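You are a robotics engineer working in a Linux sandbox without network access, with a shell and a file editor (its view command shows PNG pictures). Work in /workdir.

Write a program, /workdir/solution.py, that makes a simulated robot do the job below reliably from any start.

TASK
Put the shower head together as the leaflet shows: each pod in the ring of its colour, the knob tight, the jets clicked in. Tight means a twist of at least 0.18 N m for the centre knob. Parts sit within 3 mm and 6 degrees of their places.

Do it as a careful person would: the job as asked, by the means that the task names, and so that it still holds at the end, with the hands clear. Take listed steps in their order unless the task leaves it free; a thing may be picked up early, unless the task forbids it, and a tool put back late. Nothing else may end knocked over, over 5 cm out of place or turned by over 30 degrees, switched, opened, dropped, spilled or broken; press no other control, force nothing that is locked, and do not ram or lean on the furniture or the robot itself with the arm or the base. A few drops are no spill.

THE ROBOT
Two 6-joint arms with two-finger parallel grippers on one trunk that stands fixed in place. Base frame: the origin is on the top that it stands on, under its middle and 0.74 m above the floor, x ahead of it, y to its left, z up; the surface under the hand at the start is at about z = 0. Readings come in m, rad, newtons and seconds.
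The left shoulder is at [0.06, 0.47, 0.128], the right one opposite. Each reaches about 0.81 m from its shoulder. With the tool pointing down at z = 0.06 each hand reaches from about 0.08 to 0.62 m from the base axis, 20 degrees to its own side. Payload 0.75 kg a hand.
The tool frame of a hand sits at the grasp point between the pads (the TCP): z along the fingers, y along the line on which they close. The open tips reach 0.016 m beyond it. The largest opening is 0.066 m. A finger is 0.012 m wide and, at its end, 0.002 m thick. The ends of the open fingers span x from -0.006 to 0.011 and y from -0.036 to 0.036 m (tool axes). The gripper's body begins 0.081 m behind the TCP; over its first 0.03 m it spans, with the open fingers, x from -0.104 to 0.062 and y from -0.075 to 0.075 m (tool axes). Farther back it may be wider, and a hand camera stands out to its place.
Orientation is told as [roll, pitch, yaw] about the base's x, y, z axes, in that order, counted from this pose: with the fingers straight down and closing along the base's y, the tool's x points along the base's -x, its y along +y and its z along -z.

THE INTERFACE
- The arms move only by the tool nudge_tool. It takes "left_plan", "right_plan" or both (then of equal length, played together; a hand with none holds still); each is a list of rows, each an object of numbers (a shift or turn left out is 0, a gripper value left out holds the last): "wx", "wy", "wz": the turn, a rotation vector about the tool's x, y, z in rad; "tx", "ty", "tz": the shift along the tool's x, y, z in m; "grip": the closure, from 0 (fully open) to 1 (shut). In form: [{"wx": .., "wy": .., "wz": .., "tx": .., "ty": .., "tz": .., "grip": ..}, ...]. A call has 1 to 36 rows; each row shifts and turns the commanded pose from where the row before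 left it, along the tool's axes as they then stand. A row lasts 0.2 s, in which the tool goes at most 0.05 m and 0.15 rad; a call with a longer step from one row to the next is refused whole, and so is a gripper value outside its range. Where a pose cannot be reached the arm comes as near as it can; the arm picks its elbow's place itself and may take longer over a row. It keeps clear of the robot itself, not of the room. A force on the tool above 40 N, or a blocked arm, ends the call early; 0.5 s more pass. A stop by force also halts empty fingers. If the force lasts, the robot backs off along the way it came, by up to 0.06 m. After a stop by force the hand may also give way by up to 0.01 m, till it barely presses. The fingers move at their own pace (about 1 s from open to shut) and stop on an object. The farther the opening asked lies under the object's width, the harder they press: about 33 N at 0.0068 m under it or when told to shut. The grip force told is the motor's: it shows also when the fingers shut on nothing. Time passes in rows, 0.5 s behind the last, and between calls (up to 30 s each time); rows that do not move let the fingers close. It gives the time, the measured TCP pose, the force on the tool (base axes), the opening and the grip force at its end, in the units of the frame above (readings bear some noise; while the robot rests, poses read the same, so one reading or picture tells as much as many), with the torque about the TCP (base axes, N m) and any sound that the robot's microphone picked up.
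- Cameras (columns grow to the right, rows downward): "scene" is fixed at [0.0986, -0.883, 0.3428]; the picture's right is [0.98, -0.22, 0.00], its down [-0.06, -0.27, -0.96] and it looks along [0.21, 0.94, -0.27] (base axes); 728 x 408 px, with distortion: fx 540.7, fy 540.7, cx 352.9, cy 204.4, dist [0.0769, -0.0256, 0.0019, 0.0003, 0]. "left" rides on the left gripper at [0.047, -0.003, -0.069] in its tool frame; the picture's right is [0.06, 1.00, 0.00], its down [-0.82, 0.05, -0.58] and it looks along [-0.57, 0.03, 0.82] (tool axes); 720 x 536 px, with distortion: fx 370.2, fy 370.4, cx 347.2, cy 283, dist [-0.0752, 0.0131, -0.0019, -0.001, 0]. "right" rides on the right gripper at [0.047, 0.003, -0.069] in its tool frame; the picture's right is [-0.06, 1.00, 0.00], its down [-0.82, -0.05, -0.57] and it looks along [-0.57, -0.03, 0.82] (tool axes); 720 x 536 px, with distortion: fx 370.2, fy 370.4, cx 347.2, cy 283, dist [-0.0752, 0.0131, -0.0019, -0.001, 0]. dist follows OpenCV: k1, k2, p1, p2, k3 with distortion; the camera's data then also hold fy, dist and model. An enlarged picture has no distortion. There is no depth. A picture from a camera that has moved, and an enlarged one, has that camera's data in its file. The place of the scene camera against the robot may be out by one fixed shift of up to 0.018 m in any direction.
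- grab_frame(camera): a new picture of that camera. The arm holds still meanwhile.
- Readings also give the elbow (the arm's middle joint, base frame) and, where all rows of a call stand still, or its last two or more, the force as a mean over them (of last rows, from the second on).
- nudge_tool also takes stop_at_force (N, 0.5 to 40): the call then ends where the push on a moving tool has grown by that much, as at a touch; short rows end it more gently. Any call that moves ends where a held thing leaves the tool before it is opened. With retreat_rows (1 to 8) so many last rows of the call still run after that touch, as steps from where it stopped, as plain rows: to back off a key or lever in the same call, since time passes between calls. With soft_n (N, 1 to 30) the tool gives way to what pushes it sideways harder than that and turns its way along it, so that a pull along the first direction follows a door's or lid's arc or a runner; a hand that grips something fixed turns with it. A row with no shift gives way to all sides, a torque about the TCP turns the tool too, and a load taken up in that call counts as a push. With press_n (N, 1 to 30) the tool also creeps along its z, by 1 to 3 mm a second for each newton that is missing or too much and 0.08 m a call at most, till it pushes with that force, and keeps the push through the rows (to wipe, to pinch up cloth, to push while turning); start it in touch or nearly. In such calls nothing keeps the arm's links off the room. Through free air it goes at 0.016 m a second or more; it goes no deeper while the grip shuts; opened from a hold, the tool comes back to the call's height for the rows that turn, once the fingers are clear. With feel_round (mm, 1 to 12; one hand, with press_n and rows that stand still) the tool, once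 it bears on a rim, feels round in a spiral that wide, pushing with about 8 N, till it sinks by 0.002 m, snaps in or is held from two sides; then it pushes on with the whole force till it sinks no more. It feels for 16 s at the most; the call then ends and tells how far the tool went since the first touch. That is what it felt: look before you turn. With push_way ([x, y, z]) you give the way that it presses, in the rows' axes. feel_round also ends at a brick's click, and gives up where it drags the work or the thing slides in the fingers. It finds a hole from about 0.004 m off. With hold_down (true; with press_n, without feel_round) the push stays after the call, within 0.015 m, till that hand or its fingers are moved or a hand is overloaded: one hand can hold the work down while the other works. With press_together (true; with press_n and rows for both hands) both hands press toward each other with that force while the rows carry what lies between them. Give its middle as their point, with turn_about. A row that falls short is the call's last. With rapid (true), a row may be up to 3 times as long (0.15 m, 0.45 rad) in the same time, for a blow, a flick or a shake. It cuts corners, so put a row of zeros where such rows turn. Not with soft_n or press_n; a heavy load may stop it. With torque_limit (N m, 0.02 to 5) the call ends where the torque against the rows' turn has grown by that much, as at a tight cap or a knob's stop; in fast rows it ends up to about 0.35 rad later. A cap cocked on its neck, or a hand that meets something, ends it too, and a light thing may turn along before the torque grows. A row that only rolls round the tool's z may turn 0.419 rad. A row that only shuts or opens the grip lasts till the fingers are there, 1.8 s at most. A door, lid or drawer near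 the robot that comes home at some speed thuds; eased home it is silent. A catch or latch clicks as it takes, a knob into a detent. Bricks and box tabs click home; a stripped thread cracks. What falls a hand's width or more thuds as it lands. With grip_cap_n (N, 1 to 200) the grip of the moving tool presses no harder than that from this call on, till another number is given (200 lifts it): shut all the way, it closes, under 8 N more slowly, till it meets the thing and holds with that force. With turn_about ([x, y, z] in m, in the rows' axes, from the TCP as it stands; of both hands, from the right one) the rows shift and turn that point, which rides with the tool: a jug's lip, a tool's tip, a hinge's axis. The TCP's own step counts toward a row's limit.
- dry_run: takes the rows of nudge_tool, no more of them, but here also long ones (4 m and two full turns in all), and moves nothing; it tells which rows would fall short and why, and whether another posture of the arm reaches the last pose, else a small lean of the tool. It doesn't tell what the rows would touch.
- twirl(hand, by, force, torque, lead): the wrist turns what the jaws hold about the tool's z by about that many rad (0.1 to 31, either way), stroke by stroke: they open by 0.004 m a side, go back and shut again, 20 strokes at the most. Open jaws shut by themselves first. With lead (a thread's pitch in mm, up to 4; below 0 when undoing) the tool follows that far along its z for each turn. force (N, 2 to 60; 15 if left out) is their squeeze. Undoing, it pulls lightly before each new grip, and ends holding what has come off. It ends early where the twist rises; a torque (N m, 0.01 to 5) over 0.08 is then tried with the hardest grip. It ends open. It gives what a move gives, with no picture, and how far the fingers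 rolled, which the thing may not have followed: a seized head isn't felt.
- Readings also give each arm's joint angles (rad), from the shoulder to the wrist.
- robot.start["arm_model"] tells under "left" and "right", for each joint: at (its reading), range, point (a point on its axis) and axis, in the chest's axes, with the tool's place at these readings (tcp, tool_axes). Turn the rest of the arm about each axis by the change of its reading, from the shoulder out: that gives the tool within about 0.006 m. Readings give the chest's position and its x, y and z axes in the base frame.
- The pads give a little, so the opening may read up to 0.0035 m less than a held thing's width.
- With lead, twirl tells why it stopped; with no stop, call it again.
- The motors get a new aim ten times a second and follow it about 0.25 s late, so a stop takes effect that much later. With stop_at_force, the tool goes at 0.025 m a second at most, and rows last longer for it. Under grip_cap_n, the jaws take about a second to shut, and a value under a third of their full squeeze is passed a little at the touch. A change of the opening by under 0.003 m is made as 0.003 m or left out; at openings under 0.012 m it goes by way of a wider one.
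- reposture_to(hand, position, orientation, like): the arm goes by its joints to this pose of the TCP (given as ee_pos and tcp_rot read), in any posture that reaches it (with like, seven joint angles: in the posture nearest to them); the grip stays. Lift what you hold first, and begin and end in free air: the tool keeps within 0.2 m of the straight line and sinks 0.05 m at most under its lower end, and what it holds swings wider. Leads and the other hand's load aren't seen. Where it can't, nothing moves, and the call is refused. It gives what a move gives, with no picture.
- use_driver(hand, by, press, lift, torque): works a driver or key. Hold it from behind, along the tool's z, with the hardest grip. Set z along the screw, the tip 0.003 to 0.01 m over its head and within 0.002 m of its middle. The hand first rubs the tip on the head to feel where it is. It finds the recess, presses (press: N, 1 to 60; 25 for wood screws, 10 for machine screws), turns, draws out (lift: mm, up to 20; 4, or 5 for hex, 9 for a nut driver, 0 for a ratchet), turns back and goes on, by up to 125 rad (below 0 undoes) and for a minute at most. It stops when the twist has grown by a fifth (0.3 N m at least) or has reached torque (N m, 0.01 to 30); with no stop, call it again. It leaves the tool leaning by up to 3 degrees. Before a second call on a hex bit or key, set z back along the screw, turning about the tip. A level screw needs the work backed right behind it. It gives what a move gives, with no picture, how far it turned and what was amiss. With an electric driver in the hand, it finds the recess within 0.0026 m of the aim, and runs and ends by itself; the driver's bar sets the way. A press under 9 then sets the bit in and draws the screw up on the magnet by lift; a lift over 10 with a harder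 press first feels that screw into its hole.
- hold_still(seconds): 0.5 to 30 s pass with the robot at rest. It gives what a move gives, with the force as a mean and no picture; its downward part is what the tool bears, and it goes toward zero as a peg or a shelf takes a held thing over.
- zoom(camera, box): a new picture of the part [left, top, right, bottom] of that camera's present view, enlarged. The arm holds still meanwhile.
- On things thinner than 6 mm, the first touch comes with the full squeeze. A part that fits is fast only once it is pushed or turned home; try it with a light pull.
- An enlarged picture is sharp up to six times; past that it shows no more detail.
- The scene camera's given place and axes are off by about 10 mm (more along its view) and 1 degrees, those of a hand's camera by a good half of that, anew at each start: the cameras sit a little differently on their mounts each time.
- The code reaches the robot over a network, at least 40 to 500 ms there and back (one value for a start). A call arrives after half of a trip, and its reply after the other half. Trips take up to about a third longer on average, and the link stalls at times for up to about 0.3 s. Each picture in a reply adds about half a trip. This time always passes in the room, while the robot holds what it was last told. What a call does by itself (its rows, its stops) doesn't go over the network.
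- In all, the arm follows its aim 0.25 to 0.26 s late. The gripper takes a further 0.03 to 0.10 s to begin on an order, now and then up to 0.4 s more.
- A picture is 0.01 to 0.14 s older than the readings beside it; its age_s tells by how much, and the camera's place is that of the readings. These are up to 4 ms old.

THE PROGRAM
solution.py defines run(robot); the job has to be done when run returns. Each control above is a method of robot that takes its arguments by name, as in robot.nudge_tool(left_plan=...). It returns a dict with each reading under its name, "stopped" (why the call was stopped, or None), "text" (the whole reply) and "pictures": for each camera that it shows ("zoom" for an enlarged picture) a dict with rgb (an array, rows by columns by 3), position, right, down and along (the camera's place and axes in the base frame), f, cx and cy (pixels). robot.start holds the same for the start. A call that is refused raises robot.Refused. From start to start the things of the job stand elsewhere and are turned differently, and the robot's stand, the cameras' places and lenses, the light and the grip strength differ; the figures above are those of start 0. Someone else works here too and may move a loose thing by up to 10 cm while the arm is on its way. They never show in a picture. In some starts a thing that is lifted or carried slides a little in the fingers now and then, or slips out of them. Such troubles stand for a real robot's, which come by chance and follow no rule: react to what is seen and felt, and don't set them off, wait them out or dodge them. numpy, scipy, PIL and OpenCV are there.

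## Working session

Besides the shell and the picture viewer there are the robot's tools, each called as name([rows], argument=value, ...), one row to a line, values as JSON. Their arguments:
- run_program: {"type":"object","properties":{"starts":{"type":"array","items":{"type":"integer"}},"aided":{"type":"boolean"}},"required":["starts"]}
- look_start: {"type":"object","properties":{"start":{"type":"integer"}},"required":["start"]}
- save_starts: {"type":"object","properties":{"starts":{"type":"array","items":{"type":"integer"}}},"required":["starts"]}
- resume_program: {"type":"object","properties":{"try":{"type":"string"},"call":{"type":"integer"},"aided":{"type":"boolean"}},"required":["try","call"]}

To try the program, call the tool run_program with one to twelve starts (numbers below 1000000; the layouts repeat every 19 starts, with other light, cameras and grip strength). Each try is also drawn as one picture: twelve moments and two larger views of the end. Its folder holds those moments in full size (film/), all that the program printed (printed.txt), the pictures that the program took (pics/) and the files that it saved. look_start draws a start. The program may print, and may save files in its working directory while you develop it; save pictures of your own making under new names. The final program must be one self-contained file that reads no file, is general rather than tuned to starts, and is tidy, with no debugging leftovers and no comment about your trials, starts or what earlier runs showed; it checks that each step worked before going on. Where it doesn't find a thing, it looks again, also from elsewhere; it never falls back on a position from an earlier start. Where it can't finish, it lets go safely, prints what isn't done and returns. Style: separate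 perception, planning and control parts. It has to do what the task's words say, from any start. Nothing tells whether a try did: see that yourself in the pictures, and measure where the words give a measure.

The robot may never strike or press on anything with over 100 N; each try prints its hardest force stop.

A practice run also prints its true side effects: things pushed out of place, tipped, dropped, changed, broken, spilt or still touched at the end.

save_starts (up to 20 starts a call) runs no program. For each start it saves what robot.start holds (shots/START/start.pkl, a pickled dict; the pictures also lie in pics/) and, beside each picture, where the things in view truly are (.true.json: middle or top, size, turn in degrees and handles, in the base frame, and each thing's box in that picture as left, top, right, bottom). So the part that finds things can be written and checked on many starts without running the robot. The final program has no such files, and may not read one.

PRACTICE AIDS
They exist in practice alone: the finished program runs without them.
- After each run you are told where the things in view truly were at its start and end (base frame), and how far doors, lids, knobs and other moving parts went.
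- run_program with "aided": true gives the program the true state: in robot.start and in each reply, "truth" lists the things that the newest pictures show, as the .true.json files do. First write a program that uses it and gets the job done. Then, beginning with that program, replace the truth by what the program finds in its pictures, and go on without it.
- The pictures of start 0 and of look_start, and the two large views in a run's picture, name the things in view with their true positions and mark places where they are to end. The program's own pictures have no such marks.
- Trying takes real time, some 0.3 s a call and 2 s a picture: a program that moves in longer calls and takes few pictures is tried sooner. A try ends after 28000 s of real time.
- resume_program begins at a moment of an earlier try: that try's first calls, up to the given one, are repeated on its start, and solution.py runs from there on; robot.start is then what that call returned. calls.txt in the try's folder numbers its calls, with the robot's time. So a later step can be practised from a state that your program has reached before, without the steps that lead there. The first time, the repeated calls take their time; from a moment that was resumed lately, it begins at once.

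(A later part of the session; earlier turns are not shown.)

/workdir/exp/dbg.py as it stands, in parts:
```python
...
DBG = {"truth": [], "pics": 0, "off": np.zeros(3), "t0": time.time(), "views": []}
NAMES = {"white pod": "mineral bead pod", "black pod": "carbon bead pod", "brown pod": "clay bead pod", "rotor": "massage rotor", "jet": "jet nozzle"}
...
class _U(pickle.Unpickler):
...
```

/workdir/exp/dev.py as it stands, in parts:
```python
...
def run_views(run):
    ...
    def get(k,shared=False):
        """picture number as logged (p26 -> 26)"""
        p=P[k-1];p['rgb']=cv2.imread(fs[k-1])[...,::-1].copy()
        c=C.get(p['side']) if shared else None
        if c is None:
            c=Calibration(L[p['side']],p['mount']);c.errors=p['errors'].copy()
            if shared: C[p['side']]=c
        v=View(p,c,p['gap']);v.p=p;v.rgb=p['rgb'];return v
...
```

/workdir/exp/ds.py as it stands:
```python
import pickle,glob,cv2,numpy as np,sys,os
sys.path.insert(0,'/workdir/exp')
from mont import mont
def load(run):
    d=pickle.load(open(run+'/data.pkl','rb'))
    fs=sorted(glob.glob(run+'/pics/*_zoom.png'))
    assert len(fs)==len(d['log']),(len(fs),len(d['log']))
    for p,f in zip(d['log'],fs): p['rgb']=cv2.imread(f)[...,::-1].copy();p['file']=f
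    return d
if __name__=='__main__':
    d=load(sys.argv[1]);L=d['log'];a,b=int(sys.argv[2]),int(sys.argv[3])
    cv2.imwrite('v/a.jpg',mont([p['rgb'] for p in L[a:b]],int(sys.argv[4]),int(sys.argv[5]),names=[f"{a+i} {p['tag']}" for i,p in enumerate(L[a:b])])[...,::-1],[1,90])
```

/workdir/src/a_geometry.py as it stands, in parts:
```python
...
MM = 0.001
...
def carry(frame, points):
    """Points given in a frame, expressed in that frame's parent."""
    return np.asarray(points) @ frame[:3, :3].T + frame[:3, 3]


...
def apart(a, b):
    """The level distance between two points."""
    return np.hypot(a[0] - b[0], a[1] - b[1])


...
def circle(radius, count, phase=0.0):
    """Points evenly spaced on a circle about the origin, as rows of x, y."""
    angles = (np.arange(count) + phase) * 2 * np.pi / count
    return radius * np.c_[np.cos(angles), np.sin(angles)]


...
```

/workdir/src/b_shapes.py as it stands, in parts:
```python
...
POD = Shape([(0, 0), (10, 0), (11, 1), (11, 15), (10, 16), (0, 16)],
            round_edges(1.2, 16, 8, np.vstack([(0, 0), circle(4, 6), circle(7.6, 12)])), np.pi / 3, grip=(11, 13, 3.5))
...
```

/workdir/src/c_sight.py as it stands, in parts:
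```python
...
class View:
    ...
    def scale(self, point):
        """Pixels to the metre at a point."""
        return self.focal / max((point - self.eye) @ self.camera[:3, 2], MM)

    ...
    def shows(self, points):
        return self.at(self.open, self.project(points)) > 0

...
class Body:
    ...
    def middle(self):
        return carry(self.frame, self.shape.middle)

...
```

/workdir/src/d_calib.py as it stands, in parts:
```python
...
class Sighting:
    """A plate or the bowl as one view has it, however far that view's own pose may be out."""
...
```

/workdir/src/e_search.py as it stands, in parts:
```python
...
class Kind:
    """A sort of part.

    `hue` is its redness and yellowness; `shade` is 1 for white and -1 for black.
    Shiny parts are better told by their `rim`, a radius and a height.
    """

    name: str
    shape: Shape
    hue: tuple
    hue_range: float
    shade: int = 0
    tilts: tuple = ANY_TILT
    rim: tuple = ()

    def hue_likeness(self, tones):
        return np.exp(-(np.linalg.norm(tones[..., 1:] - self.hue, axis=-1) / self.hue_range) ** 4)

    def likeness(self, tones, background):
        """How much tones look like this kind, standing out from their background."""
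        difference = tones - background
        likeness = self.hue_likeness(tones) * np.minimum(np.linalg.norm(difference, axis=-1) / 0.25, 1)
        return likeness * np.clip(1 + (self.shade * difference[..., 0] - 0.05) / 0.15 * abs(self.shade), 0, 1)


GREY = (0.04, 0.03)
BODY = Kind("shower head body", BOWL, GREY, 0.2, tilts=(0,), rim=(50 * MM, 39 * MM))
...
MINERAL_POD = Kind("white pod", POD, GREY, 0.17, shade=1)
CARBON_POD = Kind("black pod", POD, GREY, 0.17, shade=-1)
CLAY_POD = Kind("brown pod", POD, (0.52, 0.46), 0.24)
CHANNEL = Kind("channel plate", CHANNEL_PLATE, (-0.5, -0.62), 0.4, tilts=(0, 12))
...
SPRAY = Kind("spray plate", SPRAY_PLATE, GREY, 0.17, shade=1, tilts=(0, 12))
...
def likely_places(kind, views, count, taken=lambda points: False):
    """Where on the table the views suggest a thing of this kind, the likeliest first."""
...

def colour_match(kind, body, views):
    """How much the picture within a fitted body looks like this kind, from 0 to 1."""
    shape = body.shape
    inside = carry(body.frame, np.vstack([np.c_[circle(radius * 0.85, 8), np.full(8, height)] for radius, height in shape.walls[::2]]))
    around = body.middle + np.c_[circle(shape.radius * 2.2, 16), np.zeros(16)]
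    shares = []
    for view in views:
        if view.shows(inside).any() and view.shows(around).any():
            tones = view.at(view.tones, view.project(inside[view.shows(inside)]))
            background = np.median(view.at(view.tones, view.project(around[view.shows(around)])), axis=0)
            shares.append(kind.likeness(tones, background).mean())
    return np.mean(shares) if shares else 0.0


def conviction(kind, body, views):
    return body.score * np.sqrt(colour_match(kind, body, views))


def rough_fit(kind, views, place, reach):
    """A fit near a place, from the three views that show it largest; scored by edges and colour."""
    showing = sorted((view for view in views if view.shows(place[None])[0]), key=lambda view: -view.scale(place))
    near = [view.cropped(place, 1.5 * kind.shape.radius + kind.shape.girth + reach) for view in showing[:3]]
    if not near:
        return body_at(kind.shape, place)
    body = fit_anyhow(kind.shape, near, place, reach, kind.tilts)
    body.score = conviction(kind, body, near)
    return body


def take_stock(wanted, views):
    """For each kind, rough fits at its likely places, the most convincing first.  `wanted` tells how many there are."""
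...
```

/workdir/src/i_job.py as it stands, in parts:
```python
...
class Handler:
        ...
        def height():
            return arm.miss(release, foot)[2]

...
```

View /workdir/v/a.jpg

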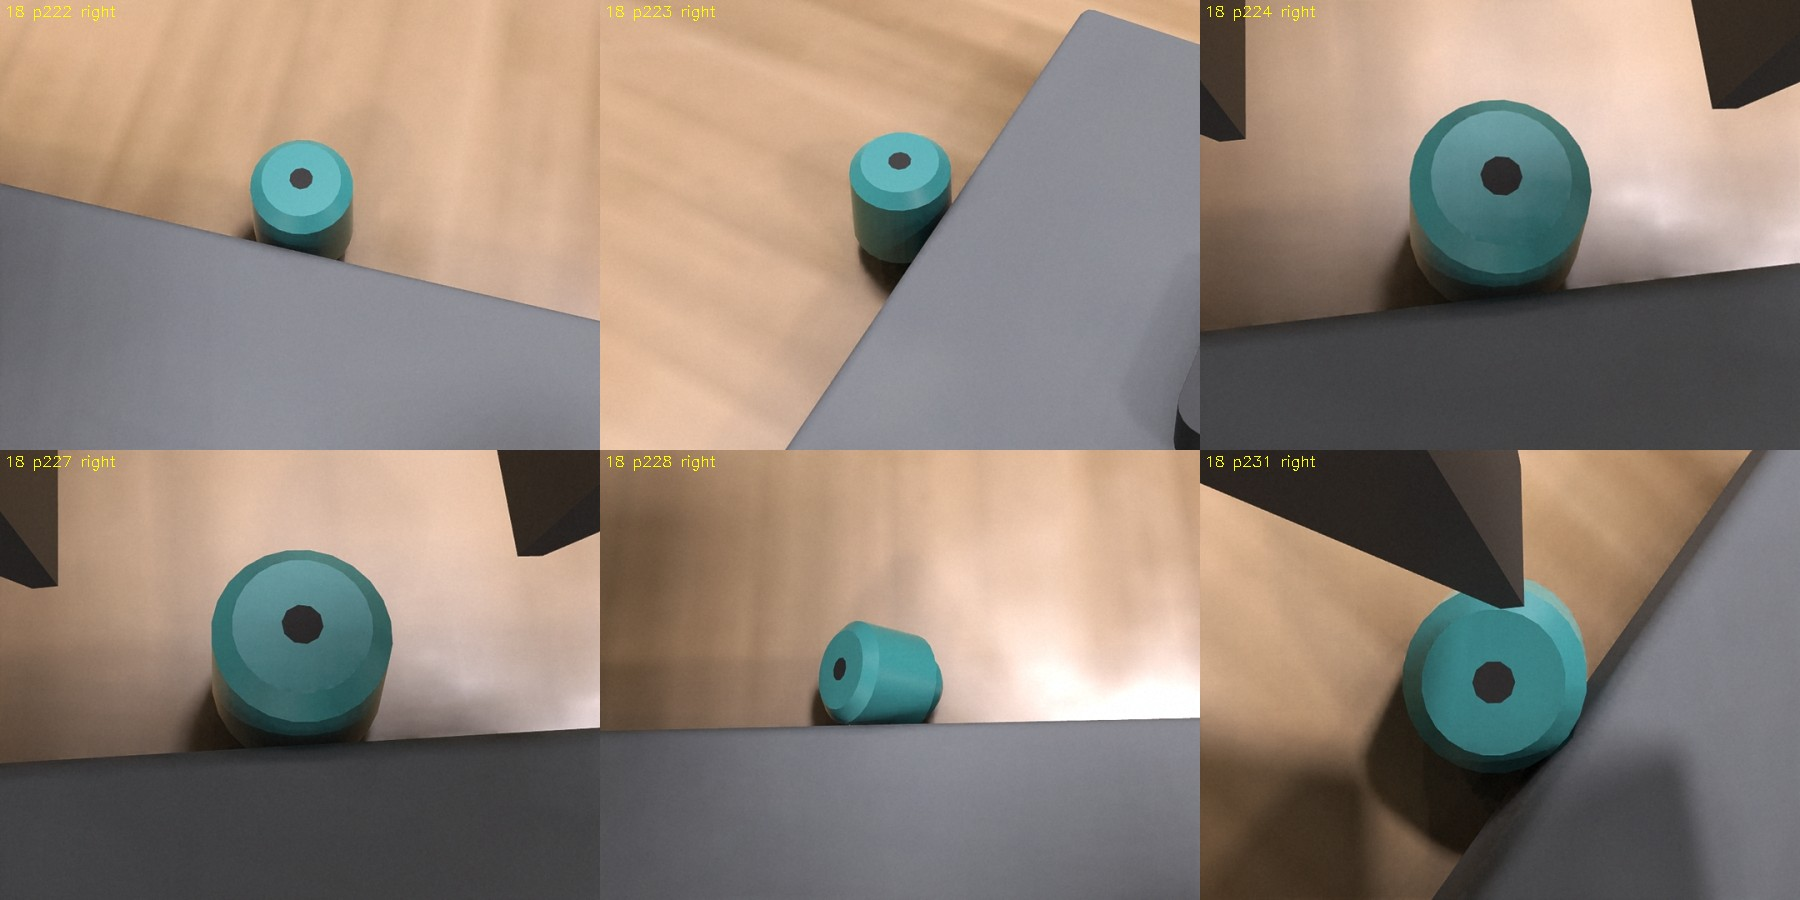

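```bash
cd /workdir && cat > exp/u9.py <<'E'
exec(open('/workdir/exp/dev.py').read())
import sys
for s in map(int,sys.argv[1:]):
    g=run_views(f'runs/018_start{s}')
    V=[g(k,True) for k in range(1,19)]
    T={t['name']:np.array(t['centre']) for v in V for t in v.p['truth'] or [] if 'centre' in t}
    T['shower head body']=[T[k] for k in T if 'body' in k or 'shower' in k][0]+(0.061,0,0)
    for k in (SPRAY,CHANNEL,BODY):
        t0=time.process_time();out=[]
        for place in likely_places(k,V,3):
            rim=place+np.c_[circle(k.shape.girth+.015,16),np.zeros(16)]
            vs=sorted(V,key=lambda v:-v.shows(rim).mean()**3*v.scale(place))[:2]
            out.append('%s(%d,%d) '%('*'*int(apart(place,T[k.name])<.05),*place[:2]/MM)+'/'.join('%.2f'%Sighting(k.shape,v,place,.04).body.score for v in vs))
        print(s,k.name,'  '.join(out),'t=%.0f'%(time.process_time()-t0),flush=True)
E
(python exp/u9.py 2 6 7 8 10 12 > /tmp/a & python exp/u9.py 13 14 15 16 17 18 > /tmp/b; wait); cat /tmp/a /tmp/b
```

```text
2 spray plate *(364,-227) 0.69/0.55  (560,-311) 0.15/0.11  (560,8) 0.11/0.14 t=2
2 channel plate *(456,264) 0.74/0.78 t=1
2 shower head body (360,-235) 0.24/0.25  *(424,-63) 0.47/0.45  (436,264) 0.24/0.16 t=3
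6 spray plate (560,132) 0.17/0.09  (560,48) 0.19/0.12  *(420,-183) 0.67/0.78 t=3
6 channel plate *(344,184) 0.75/0.74 t=1
6 shower head body *(408,-67) 0.54/0.52  (408,-187) 0.25/0.27  (336,180) 0.19/0.24 t=4
7 spray plate *(356,-279) 0.80/0.62  (560,132) 0.16/0.08  (244,240) 0.13/0.14 t=2
7 channel plate *(332,216) 0.63/0.67 t=1
7 shower head body (352,-271) 0.21/0.26  *(420,-55) 0.55/0.53  (324,212) 0.17/0.22 t=3
8 spray plate *(420,-203) 0.70/0.80  (560,24) 0.12/0.08  (560,-307) 0.09/0.09 t=2
8 channel plate *(292,256) 0.67/0.69 t=1
8 shower head body (408,-207) 0.22/0.23  *(416,-59) 0.57/0.54  (284,244) 0.12/0.11 t=3
10 spray plate *(360,-211) 0.84/0.76  (560,112) 0.10/0.08  (560,-235) 0.10/0.10 t=2
10 channel plate *(456,232) 0.77/0.77 t=1
10 shower head body *(416,-67) 0.58/0.55  (360,-203) 0.27/0.25  (436,232) 0.17/0.15 t=4
12 spray plate *(372,-243) 0.78/0.67  (560,72) 0.10/0.13  (560,-131) 0.14/0.20 t=2
12 channel plate *(424,224) 0.71/0.75 t=1
12 shower head body (368,-251) 0.27/0.24  *(412,-67) 0.56/0.53  (412,216) 0.16/0.15 t=4
13 spray plate *(428,-303) 0.64/0.62  (560,-295) 0.13/0.09  (560,-119) 0.17/0.19 t=3
13 channel plate *(404,208) 0.63/0.75 t=1
13 shower head body (420,-291) 0.25/0.25  *(420,-143) 0.45/0.47  (388,200) 0.15/0.19 t=4
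14 spray plate *(408,-335) 0.84/0.81  (560,92) 0.10/0.08  (560,-135) 0.16/0.10 t=3
14 channel plate *(452,208) 0.68/0.69 t=1
14 shower head body *(420,-119) 0.57/0.54  (396,-339) 0.24/0.23  (292,344) 0.12/0.13 t=4
15 spray plate *(428,-243) 0.57/0.54  (560,36) 0.11/0.10  (560,-79) 0.09/0.11 t=2
15 channel plate *(332,248) 0.71/0.67 t=1
15 shower head body (412,-239) 0.21/0.25  *(412,-71) 0.51/0.48  (324,248) 0.18/0.17 t=3
16 spray plate *(372,-199) 0.80/0.78  (560,64) 0.11/0.09  (560,-267) 0.14/0.10 t=2
16 channel plate *(392,260) 0.67/0.77 t=1
16 shower head body (368,-195) 0.22/0.27  *(420,-67) 0.52/0.50  (376,264) 0.15/0.13 t=3
17 spray plate *(376,-243) 0.82/0.72  (560,108) 0.09/0.09  (560,20) 0.11/0.11 t=2
17 channel plate *(404,192) 0.76/0.77 t=1
17 shower head body (364,-243) 0.26/0.24  *(408,-59) 0.61/0.55  (308,396) 0.12/0.19 t=3
18 spray plate *(372,-243) 0.81/0.65  (560,12) 0.13/0.07  (560,-307) 0.13/0.10 t=2
18 channel plate *(384,180) 0.77/0.80 t=1
18 shower head body (368,-247) 0.26/0.24  *(408,-119) 0.54/0.52  (372,172) 0.20/0.21 t=5
```

```bash
cd /workdir && python - <<'E'
import re
p='src/e_search.py';s=open(p).read()
s=s.replace('''def colour_match(kind, body, views):''','''def first_sight(kind, views):
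    """Roughly where a plate or the bowl is, by views that are not calibrated yet; None if they do not show it."""
    def sureness(place):
        surround = place + np.c_[circle(kind.shape.girth + 0.015, 16), np.zeros(16)]
        fullest = sorted(views, key=lambda view: -view.shows(surround).mean() ** 3 * view.scale(place))
        return max(Sighting(kind.shape, view, place, 0.04).body.score for view in fullest[:2])

    places = [(sureness(place), place) for place in likely_places(kind, views, 4)]
    return max(places + [(0.33, None)], key=lambda pair: pair[0])[1]


def colour_match(kind, body, views):''')
s=s.replace('''CARBON_POD = Kind("black pod", POD, GREY, 0.17, shade=-1)''','''CARBON_POD = Kind("black pod", POD, GREY, 0.17, shade=-1, rim=(10.5 * MM, 16 * MM))''')
s=s.replace('''    Shiny parts are better told by their `rim`, a radius and a height.''','''    Shiny and dark parts are better told by their `rim`, a radius and a height.''')
s=s.replace('''    body.score = conviction(kind, body, near)
    return body''','''    in_sight = max(view.shows(carry(body.frame, body.shape.rims.points)).mean() for view in near)
    body.score = conviction(kind, body, near) * np.sqrt(in_sight)
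    return body''')
open(p,'w').write(s)
E
cat > exp/u10.py <<'E'
"""stock taking on every survey of a run: u10.py RUN starts"""
exec(open('/workdir/exp/dev.py').read())
import sys,io
class R: _n=0
DBG['robot']=R()
for s in map(int,sys.argv[2:]):
    run=f'runs/{int(sys.argv[1]):03d}_start{s}';g=run_views(run);txt=open(run+'/printed.txt').read()
    ends=sorted({(int(n),int(k)) for n,k in re.findall(r'\[(\d+) p(\d+)\] stock',txt)})
    states=sorted(int(re.findall(r'state(\d+)',f)[0]) for f in glob.glob(run+'/state*.pkl'))
    for n,k in ends:
        b=_U(open(f'{run}/state{max([x for x in states if x<=n])}.pkl','rb')).load()
        V=[g(j) for j in (range(1,19) if n==ends[0][0] else range(k-17,k+1))]
        for v in V: v.calibration.errors=b.arms[v.p['side']].calibration.errors
        DBG['truth']=[t for v in V for t in v.p['truth'] or [] if 'centre' in t]
        t0=time.process_time();ls=log_stock;log_stock=lambda b:0;b.take_stock(V);log_stock=ls;o=[]
        for kind,bodies in b.stock.items():
            ts=[t for t in DBG['truth'] if t['name']==NAMES.get(kind.name,kind.name)]
            ok=[any(apart(t['centre'],x.middle)<0.02 for t in ts) for x in bodies]
            w=b.wanted[kind]
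            o.append(('' if sum(ok[:w])==w else '!!')+kind.name.split()[0][:5]+':'+','.join('%d%s'%(100*x.score,'' if good else '(%d,%d)'%tuple(x.middle[:2]/MM)) for x,good in zip(bodies,ok) if good or x.score>.25))
        print(s,k,' '.join(o),'t=%.0f'%(time.process_time()-t0),flush=True)
E
(python exp/u10.py 18 2 8 12 13 > /tmp/a & python exp/u10.py 18 15 16 17 18 > /tmp/b; wait); cat /tmp/a /tmp/b
```

```text
2 44 spray:45 flow:45 brown:41 chann:61 rotor:34 jet:58,55,50,40 white:46,29(521,59) centr:45 black:43 t=29
8 44 spray:66 flow:68 brown:58 chann:66 rotor:47 jet:69,67,63,54 white:61,30(525,-361) centr:50 black:67,31(271,-204) t=26
12 44 spray:66 flow:59 brown:45 chann:68 rotor:53 jet:70,68,64,49 white:49 centr:47 black:66 t=27
12 67 spray:64 flow:60 brown:55 chann:68 rotor:51 jet:73,67,65,39 white:59,33(546,-300) centr:49 black:52,35(357,-65) t=27
13 44 spray:35 flow:40 brown:45 chann:45 rotor:43 jet:47,46,42,27 white:47 centr:50 black:45,28(291,-406) t=25
13 84 spray:39 brown:47 chann:43 rotor:44 jet:49,47,32,27 centr:52,25(264,50) black:52,44(284,-248) t=21
13 114 spray:38 brown:50 chann:50 rotor:43 jet:55,42,35,29 centr:45,28(265,50) black:46 t=20
13 140 spray:37 brown:40 chann:53 rotor:43 jet:54,43,31,30 centr:51 black:53,27(365,-110) t=21
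15 44 spray:53 flow:56 brown:56 chann:48 rotor:41 jet:67,64,56,44 white:59,30(538,-337) centr:59,36(274,-206) !!black:51(273,-204),36,28(434,-13) t=27
16 44 spray:74 flow:62 brown:63 chann:64 rotor:44 jet:68,68,64,46 white:58,27(528,-289) centr:54,29(227,149) black:61 t=28
16 91 spray:73 brown:59 chann:66 rotor:44 jet:67,66,64,48 centr:51,25(226,145) black:64,42(270,-200) t=21
16 122 spray:77 brown:68 chann:64 rotor:43 jet:68,67,67,46 centr:61,26(233,153) black:65,31(279,-199),30(366,-92) t=22
16 149 spray:68 brown:66 chann:65 rotor:44 jet:68,66,65,45 centr:56,28(154,-439) black:67,56(270,-201) t=21
17 44 spray:72 flow:63 brown:43 chann:67 rotor:47 jet:65,58,53,53 white:56,25(544,-270) centr:65,25(224,232) black:65,65,29(425,-13) t=26
18 44 spray:63 flow:68 brown:52 chann:59 rotor:50 jet:60,59,48,45 white:47 centr:62,26(239,172) black:73 t=27
18 84 spray:62 brown:53 chann:67 rotor:54 jet:64,57,46,39 centr:60,29(267,-261) black:56,30(267,-256) t=22
18 116 spray:57 brown:60 chann:72 rotor:53 jet:62,55,44,43 centr:56,30(266,-392),27(239,168),25(394,-198) black:74 t=24
18 142 spray:53 brown:52 chann:58 rotor:49 jet:59,55,47,43 centr:61,31(239,171),30(268,-256) black:65,45(267,-254) t=23
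```

```bash
cd /workdir && grep -h "inspect" runs/01[78]_start*/printed.txt | awk '{for(i=1;i<=NF;i++) if($i=="score") s=$(i+1); if(s<0.68) print}' | sed 's/  */ /g' | cut -c1-150; sed -i "s|'%d%s'%(100\*x.score,|'%d[%d]%s'%(100*x.score,b.work.clearance(surface_points(x))/MM,|" exp/u10.py; (python exp/u10.py 18 2 15 13 > /tmp/a & python exp/u10.py 18 16 17 > /tmp/b; wait); cat /tmp/a /tmp/b
```

```text
[447 p120] inspect left centre knob score 0.12 col 0.23 [219.95 190.57 38.49] tilt 85.9 | truth off [-87.05 599.57 22.49] tilt 37 bear 11.2
[454 p123] inspect right centre knob score 0.54 col 0.75 [ 303.73 -405.47 17.71] tilt 33.5 | truth off [-3.27 3.53 1.71] tilt 37 bear -1.3
[295 p91] inspect left channel plate score 0.67 col 0.86 [289.16 237.36 19.87] tilt 0.2 | truth off [-5.84 2.36 -0.13] tilt 0 bear -0.0
[440 p124] inspect right centre knob score 0.29 col 0.97 [369.25 19.06 25.52] tilt 92.4 | truth off [ 25.25 336.06 4.52] tilt 0 bear -3.3
[364 p110] inspect right centre knob score 0.62 col 0.77 [ 455.32 -344.25 20.53] tilt 0.3 | truth off [ 2.32 -0.25 -0.47] tilt 0 bear 0.1
[212 p73] inspect right black pod score 0.07 col 0.00 [175.35 76.81 15.85] tilt 120.0 | truth off [ 19.35 -70.19 7.85] tilt 0 bear 2.1
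[375 p121] inspect right rotor score 0.64 col 0.87 [376.53 79.76 18.21] tilt 0.5 | truth off [4.53 4.76 0.21] tilt 0 bear 0.2
[436 p136] inspect right centre knob score 0.67 col 0.74 [ 440.58 -355.23 21.04] tilt 0.5 | truth off [10.58 4.77 0.04] tilt 0 bear 1.7
[110 p49] inspect right flow limiter score 0.22 col 0.00 [ 265.41 -172.4 32.68] tilt 61.0 | truth off [-72.59 10.6 12.68] tilt 0 bear 11.0
[212 p84] inspect right black pod score 0.16 col 0.44 [372.08 -57.93 20.99] tilt 117.7 | truth off [ 173.08 -252.93 12.99] tilt 0 bear -4.1
[164 p60] inspect right black pod score 0.30 col 0.99 [ 292.54 -408.24 8.53] tilt 55.5 | truth off [ 40.54 -458.24 -11.47] tilt 0 bear -6.0
[168 p62] inspect right black pod score 0.30 col 0.95 [382.52 -77.94 21.27] tilt 92.9 | truth off [ 130.52 -127.94 1.27] tilt 0 bear -5.1
[172 p64] inspect right black pod score 0.18 col 0.50 [426.58 -68.33 20.77] tilt 90.1 | truth off [ 174.58 -118.33 0.77] tilt 0 bear -2.9
[176 p66] inspect right black pod score 0.20 col 0.93 [ 394. -155.5 11.86] tilt 118.0 | truth off [ 142. -205.5 -8.14] tilt 0 bear -5.4
[218 p86] inspect right black pod score 0.22 col 1.00 [ 287.99 -246.14 14.84] tilt 120.6 | truth off [ 35.99 -296.14 -5.16] tilt 0 bear -5.8
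[224 p89] inspect right black pod score 0.29 col 0.83 [388.03 -77.9 16.7 ] tilt 178.7 | truth off [ 136.03 -127.9 -3.3 ] tilt 0 bear -3.4
[228 p91] inspect right black pod score 0.29 col 0.44 [ 262.07 -118.22 19.79] tilt 123.3 | truth off [ 10.07 -168.22 -0.21] tilt 0 bear -13.3
[232 p93] inspect right black pod score 0.26 col 0.84 [ 381.75 -153.26 25.78] tilt 90.4 | truth off [ 129.75 -203.26 5.78] tilt 0 bear -3.1
[280 p116] inspect right black pod score 0.31 col 0.85 [388.5 -77.68 8.58] tilt 91.1 | truth off [ 136.5 -127.68 -11.42] tilt 0 bear -6.2
[284 p118] inspect right black pod score 0.19 col 0.93 [443.04 -60.51 27.81] tilt 118.8 | truth off [ 191.04 -110.51 7.81] tilt 0 bear -3.1
[288 p120] inspect right black pod score 0.34 col 0.86 [384.09 -80.11 16.79] tilt 91.4 | truth off [ 132.09 -130.11 -3.21] tilt 0 bear -5.0
[292 p122] inspect right black pod score 0.25 col 0.95 [ 387.06 -153.77 16.11] tilt 82.9 | truth off [ 135.06 -203.77 -3.89] tilt 0 bear -5.2
[534 p192] inspect right spray plate score 0.63 col 0.91 [ 454.28 -269.27 16.6 ] tilt 0.2 | truth off [14.28 3.73 -2.4 ] tilt 0 bear -0.9
[564 p199] inspect right centre knob score 0.57 col 0.81 [ 454.43 -388.03 20.13] tilt 1.4 | truth off [14.43 3.97 -0.87] tilt 0 bear 0.3
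[745 p226] inspect right jet score 0.64 col 0.88 [ 242.77 -227.33 19.25] tilt 0.2 | truth off [14.77 2.67 -0.75] tilt 0 bear 1.7
[183 p65] inspect right black pod score 0.21 col 0.99 [ 277.38 -201.65 14.16] tilt 147.9 | truth off [ 62.38 -413.65 3.16] tilt 90 bear -5.8
[153 p58] inspect right white pod score 0.65 col 0.78 [ 236.76 -170.67 21.66] tilt 0.9 | truth off [0.76 1.33 1.66] tilt 0 bear -0.5
[182 p65] inspect right black pod score 0.29 col 0.80 [377.54 -29.24 25.98] tilt 119.2 | truth off [ 147.54 -176.24 5.98] tilt 0 bear -4.9
[188 p68] inspect right black pod score 0.47 col 0.62 [442. -19.6 22.84] tilt 107.6 | truth off [ 212. -166.6 2.84] tilt 0 bear -5.2
[195 p71] inspect right black pod score 0.43 col 0.13 [420.77 -30.48 14.06] tilt 127.2 | truth off [ 190.77 -177.48 -5.94] tilt 0 bear -6.0
[199 p73] inspect right black pod score 0.27 col 0.85 [ 374.43 -110.06 19.09] tilt 91.6 | truth off [ 144.43 -257.06 -0.91] tilt 0 bear -5.9
[241 p93] inspect right black pod score 0.23 col 0.99 [ 273.9 -199.52 15.52] tilt 117.5 | truth off [ 43.9 -346.52 -4.48] tilt 0 bear -6.0
[247 p96] inspect right black pod score 0.40 col 0.73 [376.85 -26.87 24.02] tilt 85.1 | truth off [ 146.85 -173.87 4.02] tilt 0 bear -2.7
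[254 p99] inspect left black pod score 0.14 col 0.00 [508. 247.86 17.3 ] tilt 150.6 | truth off [278. 100.86 -2.7 ] tilt 0 bear -0.3
[259 p101] inspect right black pod score 0.33 col 0.83 [ 376.63 -110.58 20.6 ] tilt 88.7 | truth off [ 146.63 -257.58 0.6 ] tilt 0 bear -5.4
[308 p124] inspect right black pod score 0.23 col 0.77 [379.1 -30.1 24.61] tilt 59.1 | truth off [ 149.1 -177.1 4.61] tilt 0 bear -5.7
[312 p126] inspect right black pod score 0.25 col 1.00 [ 273.21 -199.54 16.5 ] tilt 126.9 | truth off [ 43.21 -346.54 -3.5 ] tilt 0 bear -5.8
[318 p129] inspect right black pod score 0.32 col 0.45 [424.62 -24.68 33.75] tilt 89.9 | truth off [ 194.62 -171.68 13.75] tilt 0 bear -0.6
[322 p131] inspect right black pod score 0.30 col 0.87 [ 377.99 -108.77 18.64] tilt 60.7 | truth off [ 147.99 -255.77 -1.36] tilt 0 bear -5.9
[364 p151] inspect right black pod score 0.28 col 0.72 [ 273.25 -214.07 11.93] tilt 120.0 | truth off [ 43.25 -361.07 -8.07] tilt 0 bear -5.9
[368 p153] inspect right black pod score 0.26 col 0.86 [374.78 -32.22 20.46] tilt 93.1 | truth off [ 144.78 -179.22 0.46] tilt 0 bear -5.6
[375 p156] inspect right black pod score 0.41 col 0.12 [417.98 -28.69 24.68] tilt 126.5 | truth off [ 187.98 -175.69 4.68] tilt 0 bear -3.5
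[379 p158] inspect right black pod score 0.16 col 0.82 [ 381.1 -106.1 17.59] tilt 171.4 | truth off [ 151.1 -253.1 -2.41] tilt 0 bear -6.8
[159 p60] inspect right black pod score 0.22 col 0.78 [ 340.48 -112.72 10.39] tilt 120.4 | truth off [ 96.48 -284.72 -9.61] tilt 0 bear -7.8
[163 p62] inspect right black pod score 0.29 col 0.87 [ 375.38 -173.9 -1.85] tilt 85.0 | truth off [ 131.38 -345.9 -21.85] tilt 0 bear -12.4
[167 p64] inspect right black pod score 0.30 col 0.89 [ 371.87 -159.54 15.65] tilt 141.6 | truth off [ 127.87 -331.54 -4.35] tilt 0 bear -6.0
[172 p66] inspect right black pod score 0.26 col 0.27 [ 133.39 -417.91 -4.65] tilt 120.8 | truth off [-110.61 -589.91 -24.65] tilt 0 bear -17.2
[214 p86] inspect right black pod score 0.31 col 0.90 [369.73 -89.31 9.93] tilt 116.8 | truth off [ 125.73 -261.31 -10.07] tilt 0 bear -5.9
[221 p89] inspect right black pod score 0.35 col 0.83 [ 277.6 -253.36 13.58] tilt 90.9 | truth off [ 33.6 -425.36 -6.42] tilt 0 bear -5.8
[227 p92] inspect right black pod score 0.59 col 0.16 [413.69 -89.4 10.48] tilt 158.9 | truth off [ 169.69 -261.4 -9.52] tilt 0 bear -5.7
[233 p95] inspect right black pod score 0.34 col 0.88 [ 372.1 -163.85 23.18] tilt 87.4 | truth off [ 128.1 -335.85 3.18] tilt 0 bear -2.7
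[281 p118] inspect right black pod score 0.30 col 0.54 [ 348.01 -112.05 16.48] tilt 91.4 | truth off [ 104.01 -284.05 -3.52] tilt 0 bear -11.1
[285 p120] inspect right black pod score 0.35 col 0.14 [406.74 -82.99 13.05] tilt 60.0 | truth off [ 162.74 -254.99 -6.95] tilt 0 bear -5.1
[289 p122] inspect right black pod score 0.12 col 0.72 [ 383.43 -178.57 -4.83] tilt 91.4 | truth off [ 139.43 -350.57 -24.83] tilt 0 bear -14.8
[293 p124] inspect right black pod score 0.28 col 0.21 [ 356.12 -124.41 7.76] tilt 89.6 | truth off [ 112.12 -296.41 -12.24] tilt 0 bear -7.3
[381 p109] inspect right spray plate score 0.64 col 0.90 [ 354.53 -243.19 18.82] tilt 0.4 | truth off [-6.47 -3.19 -0.18] tilt 0 bear 1.4
[414 p117] inspect right spray plate score 0.58 col 0.69 [410.72 -74.58 58.53] tilt 3.6 | truth off [-4.28 -4.58 -2.47] tilt 4 bear -0.7
[579 p142] inspect right jet score 0.65 col 0.68 [ 230.8 -397.22 19.64] tilt 4.3 | truth off [-9.2 -2.22 -0.36] tilt 0 bear 0.1
2 44 spray:45[0] flow:45[-3] brown:41[0] chann:61[0] rotor:34[-1] jet:58[0],55[0],50[-2],40[0] white:46[2],29[1](521,59) centr:45[-1] black:43[0] t=29
15 44 spray:53[0] flow:56[0] brown:56[0] chann:48[0] rotor:41[0] jet:67[0],64[0],56[-1],44[0] white:59[0],30[5](538,-337) centr:59[-1],36[-5](274,-206) !!black:51[-5](273,-204),36[-1],28[-5](434,-13) t=27
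13 44 spray:35[0] flow:40[0] brown:45[0] chann:45[0] rotor:43[0] jet:47[2],46[-4],42[1],27[-2] white:47[0] centr:50[0] black:45[0],28[-5](291,-406) t=26
13 84 spray:39[0] brown:47[2] chann:43[0] rotor:44[3] jet:49[0],47[2],32[1],27[0] centr:52[-1],25[1](264,50) black:52[4],44[-4](284,-248) t=20
13 114 spray:38[0] brown:50[0] chann:50[0] rotor:43[0] jet:55[0],42[0],35[1],29[0] centr:45[0],28[-5](265,50) black:46[3] t=24
13 140 spray:37[0] brown:40[3] chann:53[0] rotor:43[0] jet:54[2],43[0],31[0],30[-1] centr:51[0] black:53[0],27[-7](365,-110) t=24
16 44 spray:74[0] flow:62[0] brown:63[0] chann:64[0] rotor:44[0] jet:68[0],68[-2],64[0],46[0] white:58[0],27[-6](528,-289) centr:54[0],29[-5](227,149) black:61[0] t=28
16 91 spray:73[0] brown:59[0] chann:66[0] rotor:44[0] jet:67[0],66[-2],64[0],48[0] centr:51[0],25[-5](226,145) black:64[0],42[-5](270,-200) t=22
16 122 spray:77[0] brown:68[0] chann:64[0] rotor:43[0] jet:68[0],67[0],67[-2],46[0] centr:61[0],26[0](233,153) black:65[0],31[-5](279,-199),30[-6](366,-92) t=22
16 149 spray:68[0] brown:66[0] chann:65[0] rotor:44[0] jet:68[0],66[0],65[-2],45[0] centr:56[0],28[-2](154,-439) black:67[0],56[-5](270,-201) t=20
17 44 spray:72[0] flow:63[0] brown:43[0] chann:67[0] rotor:47[0] jet:65[0],58[0],53[0],53[0] white:56[0],25[0](544,-270) centr:65[0],25[-4](224,232) black:65[-1],65[-1],29[-5](425,-13) t=28
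```

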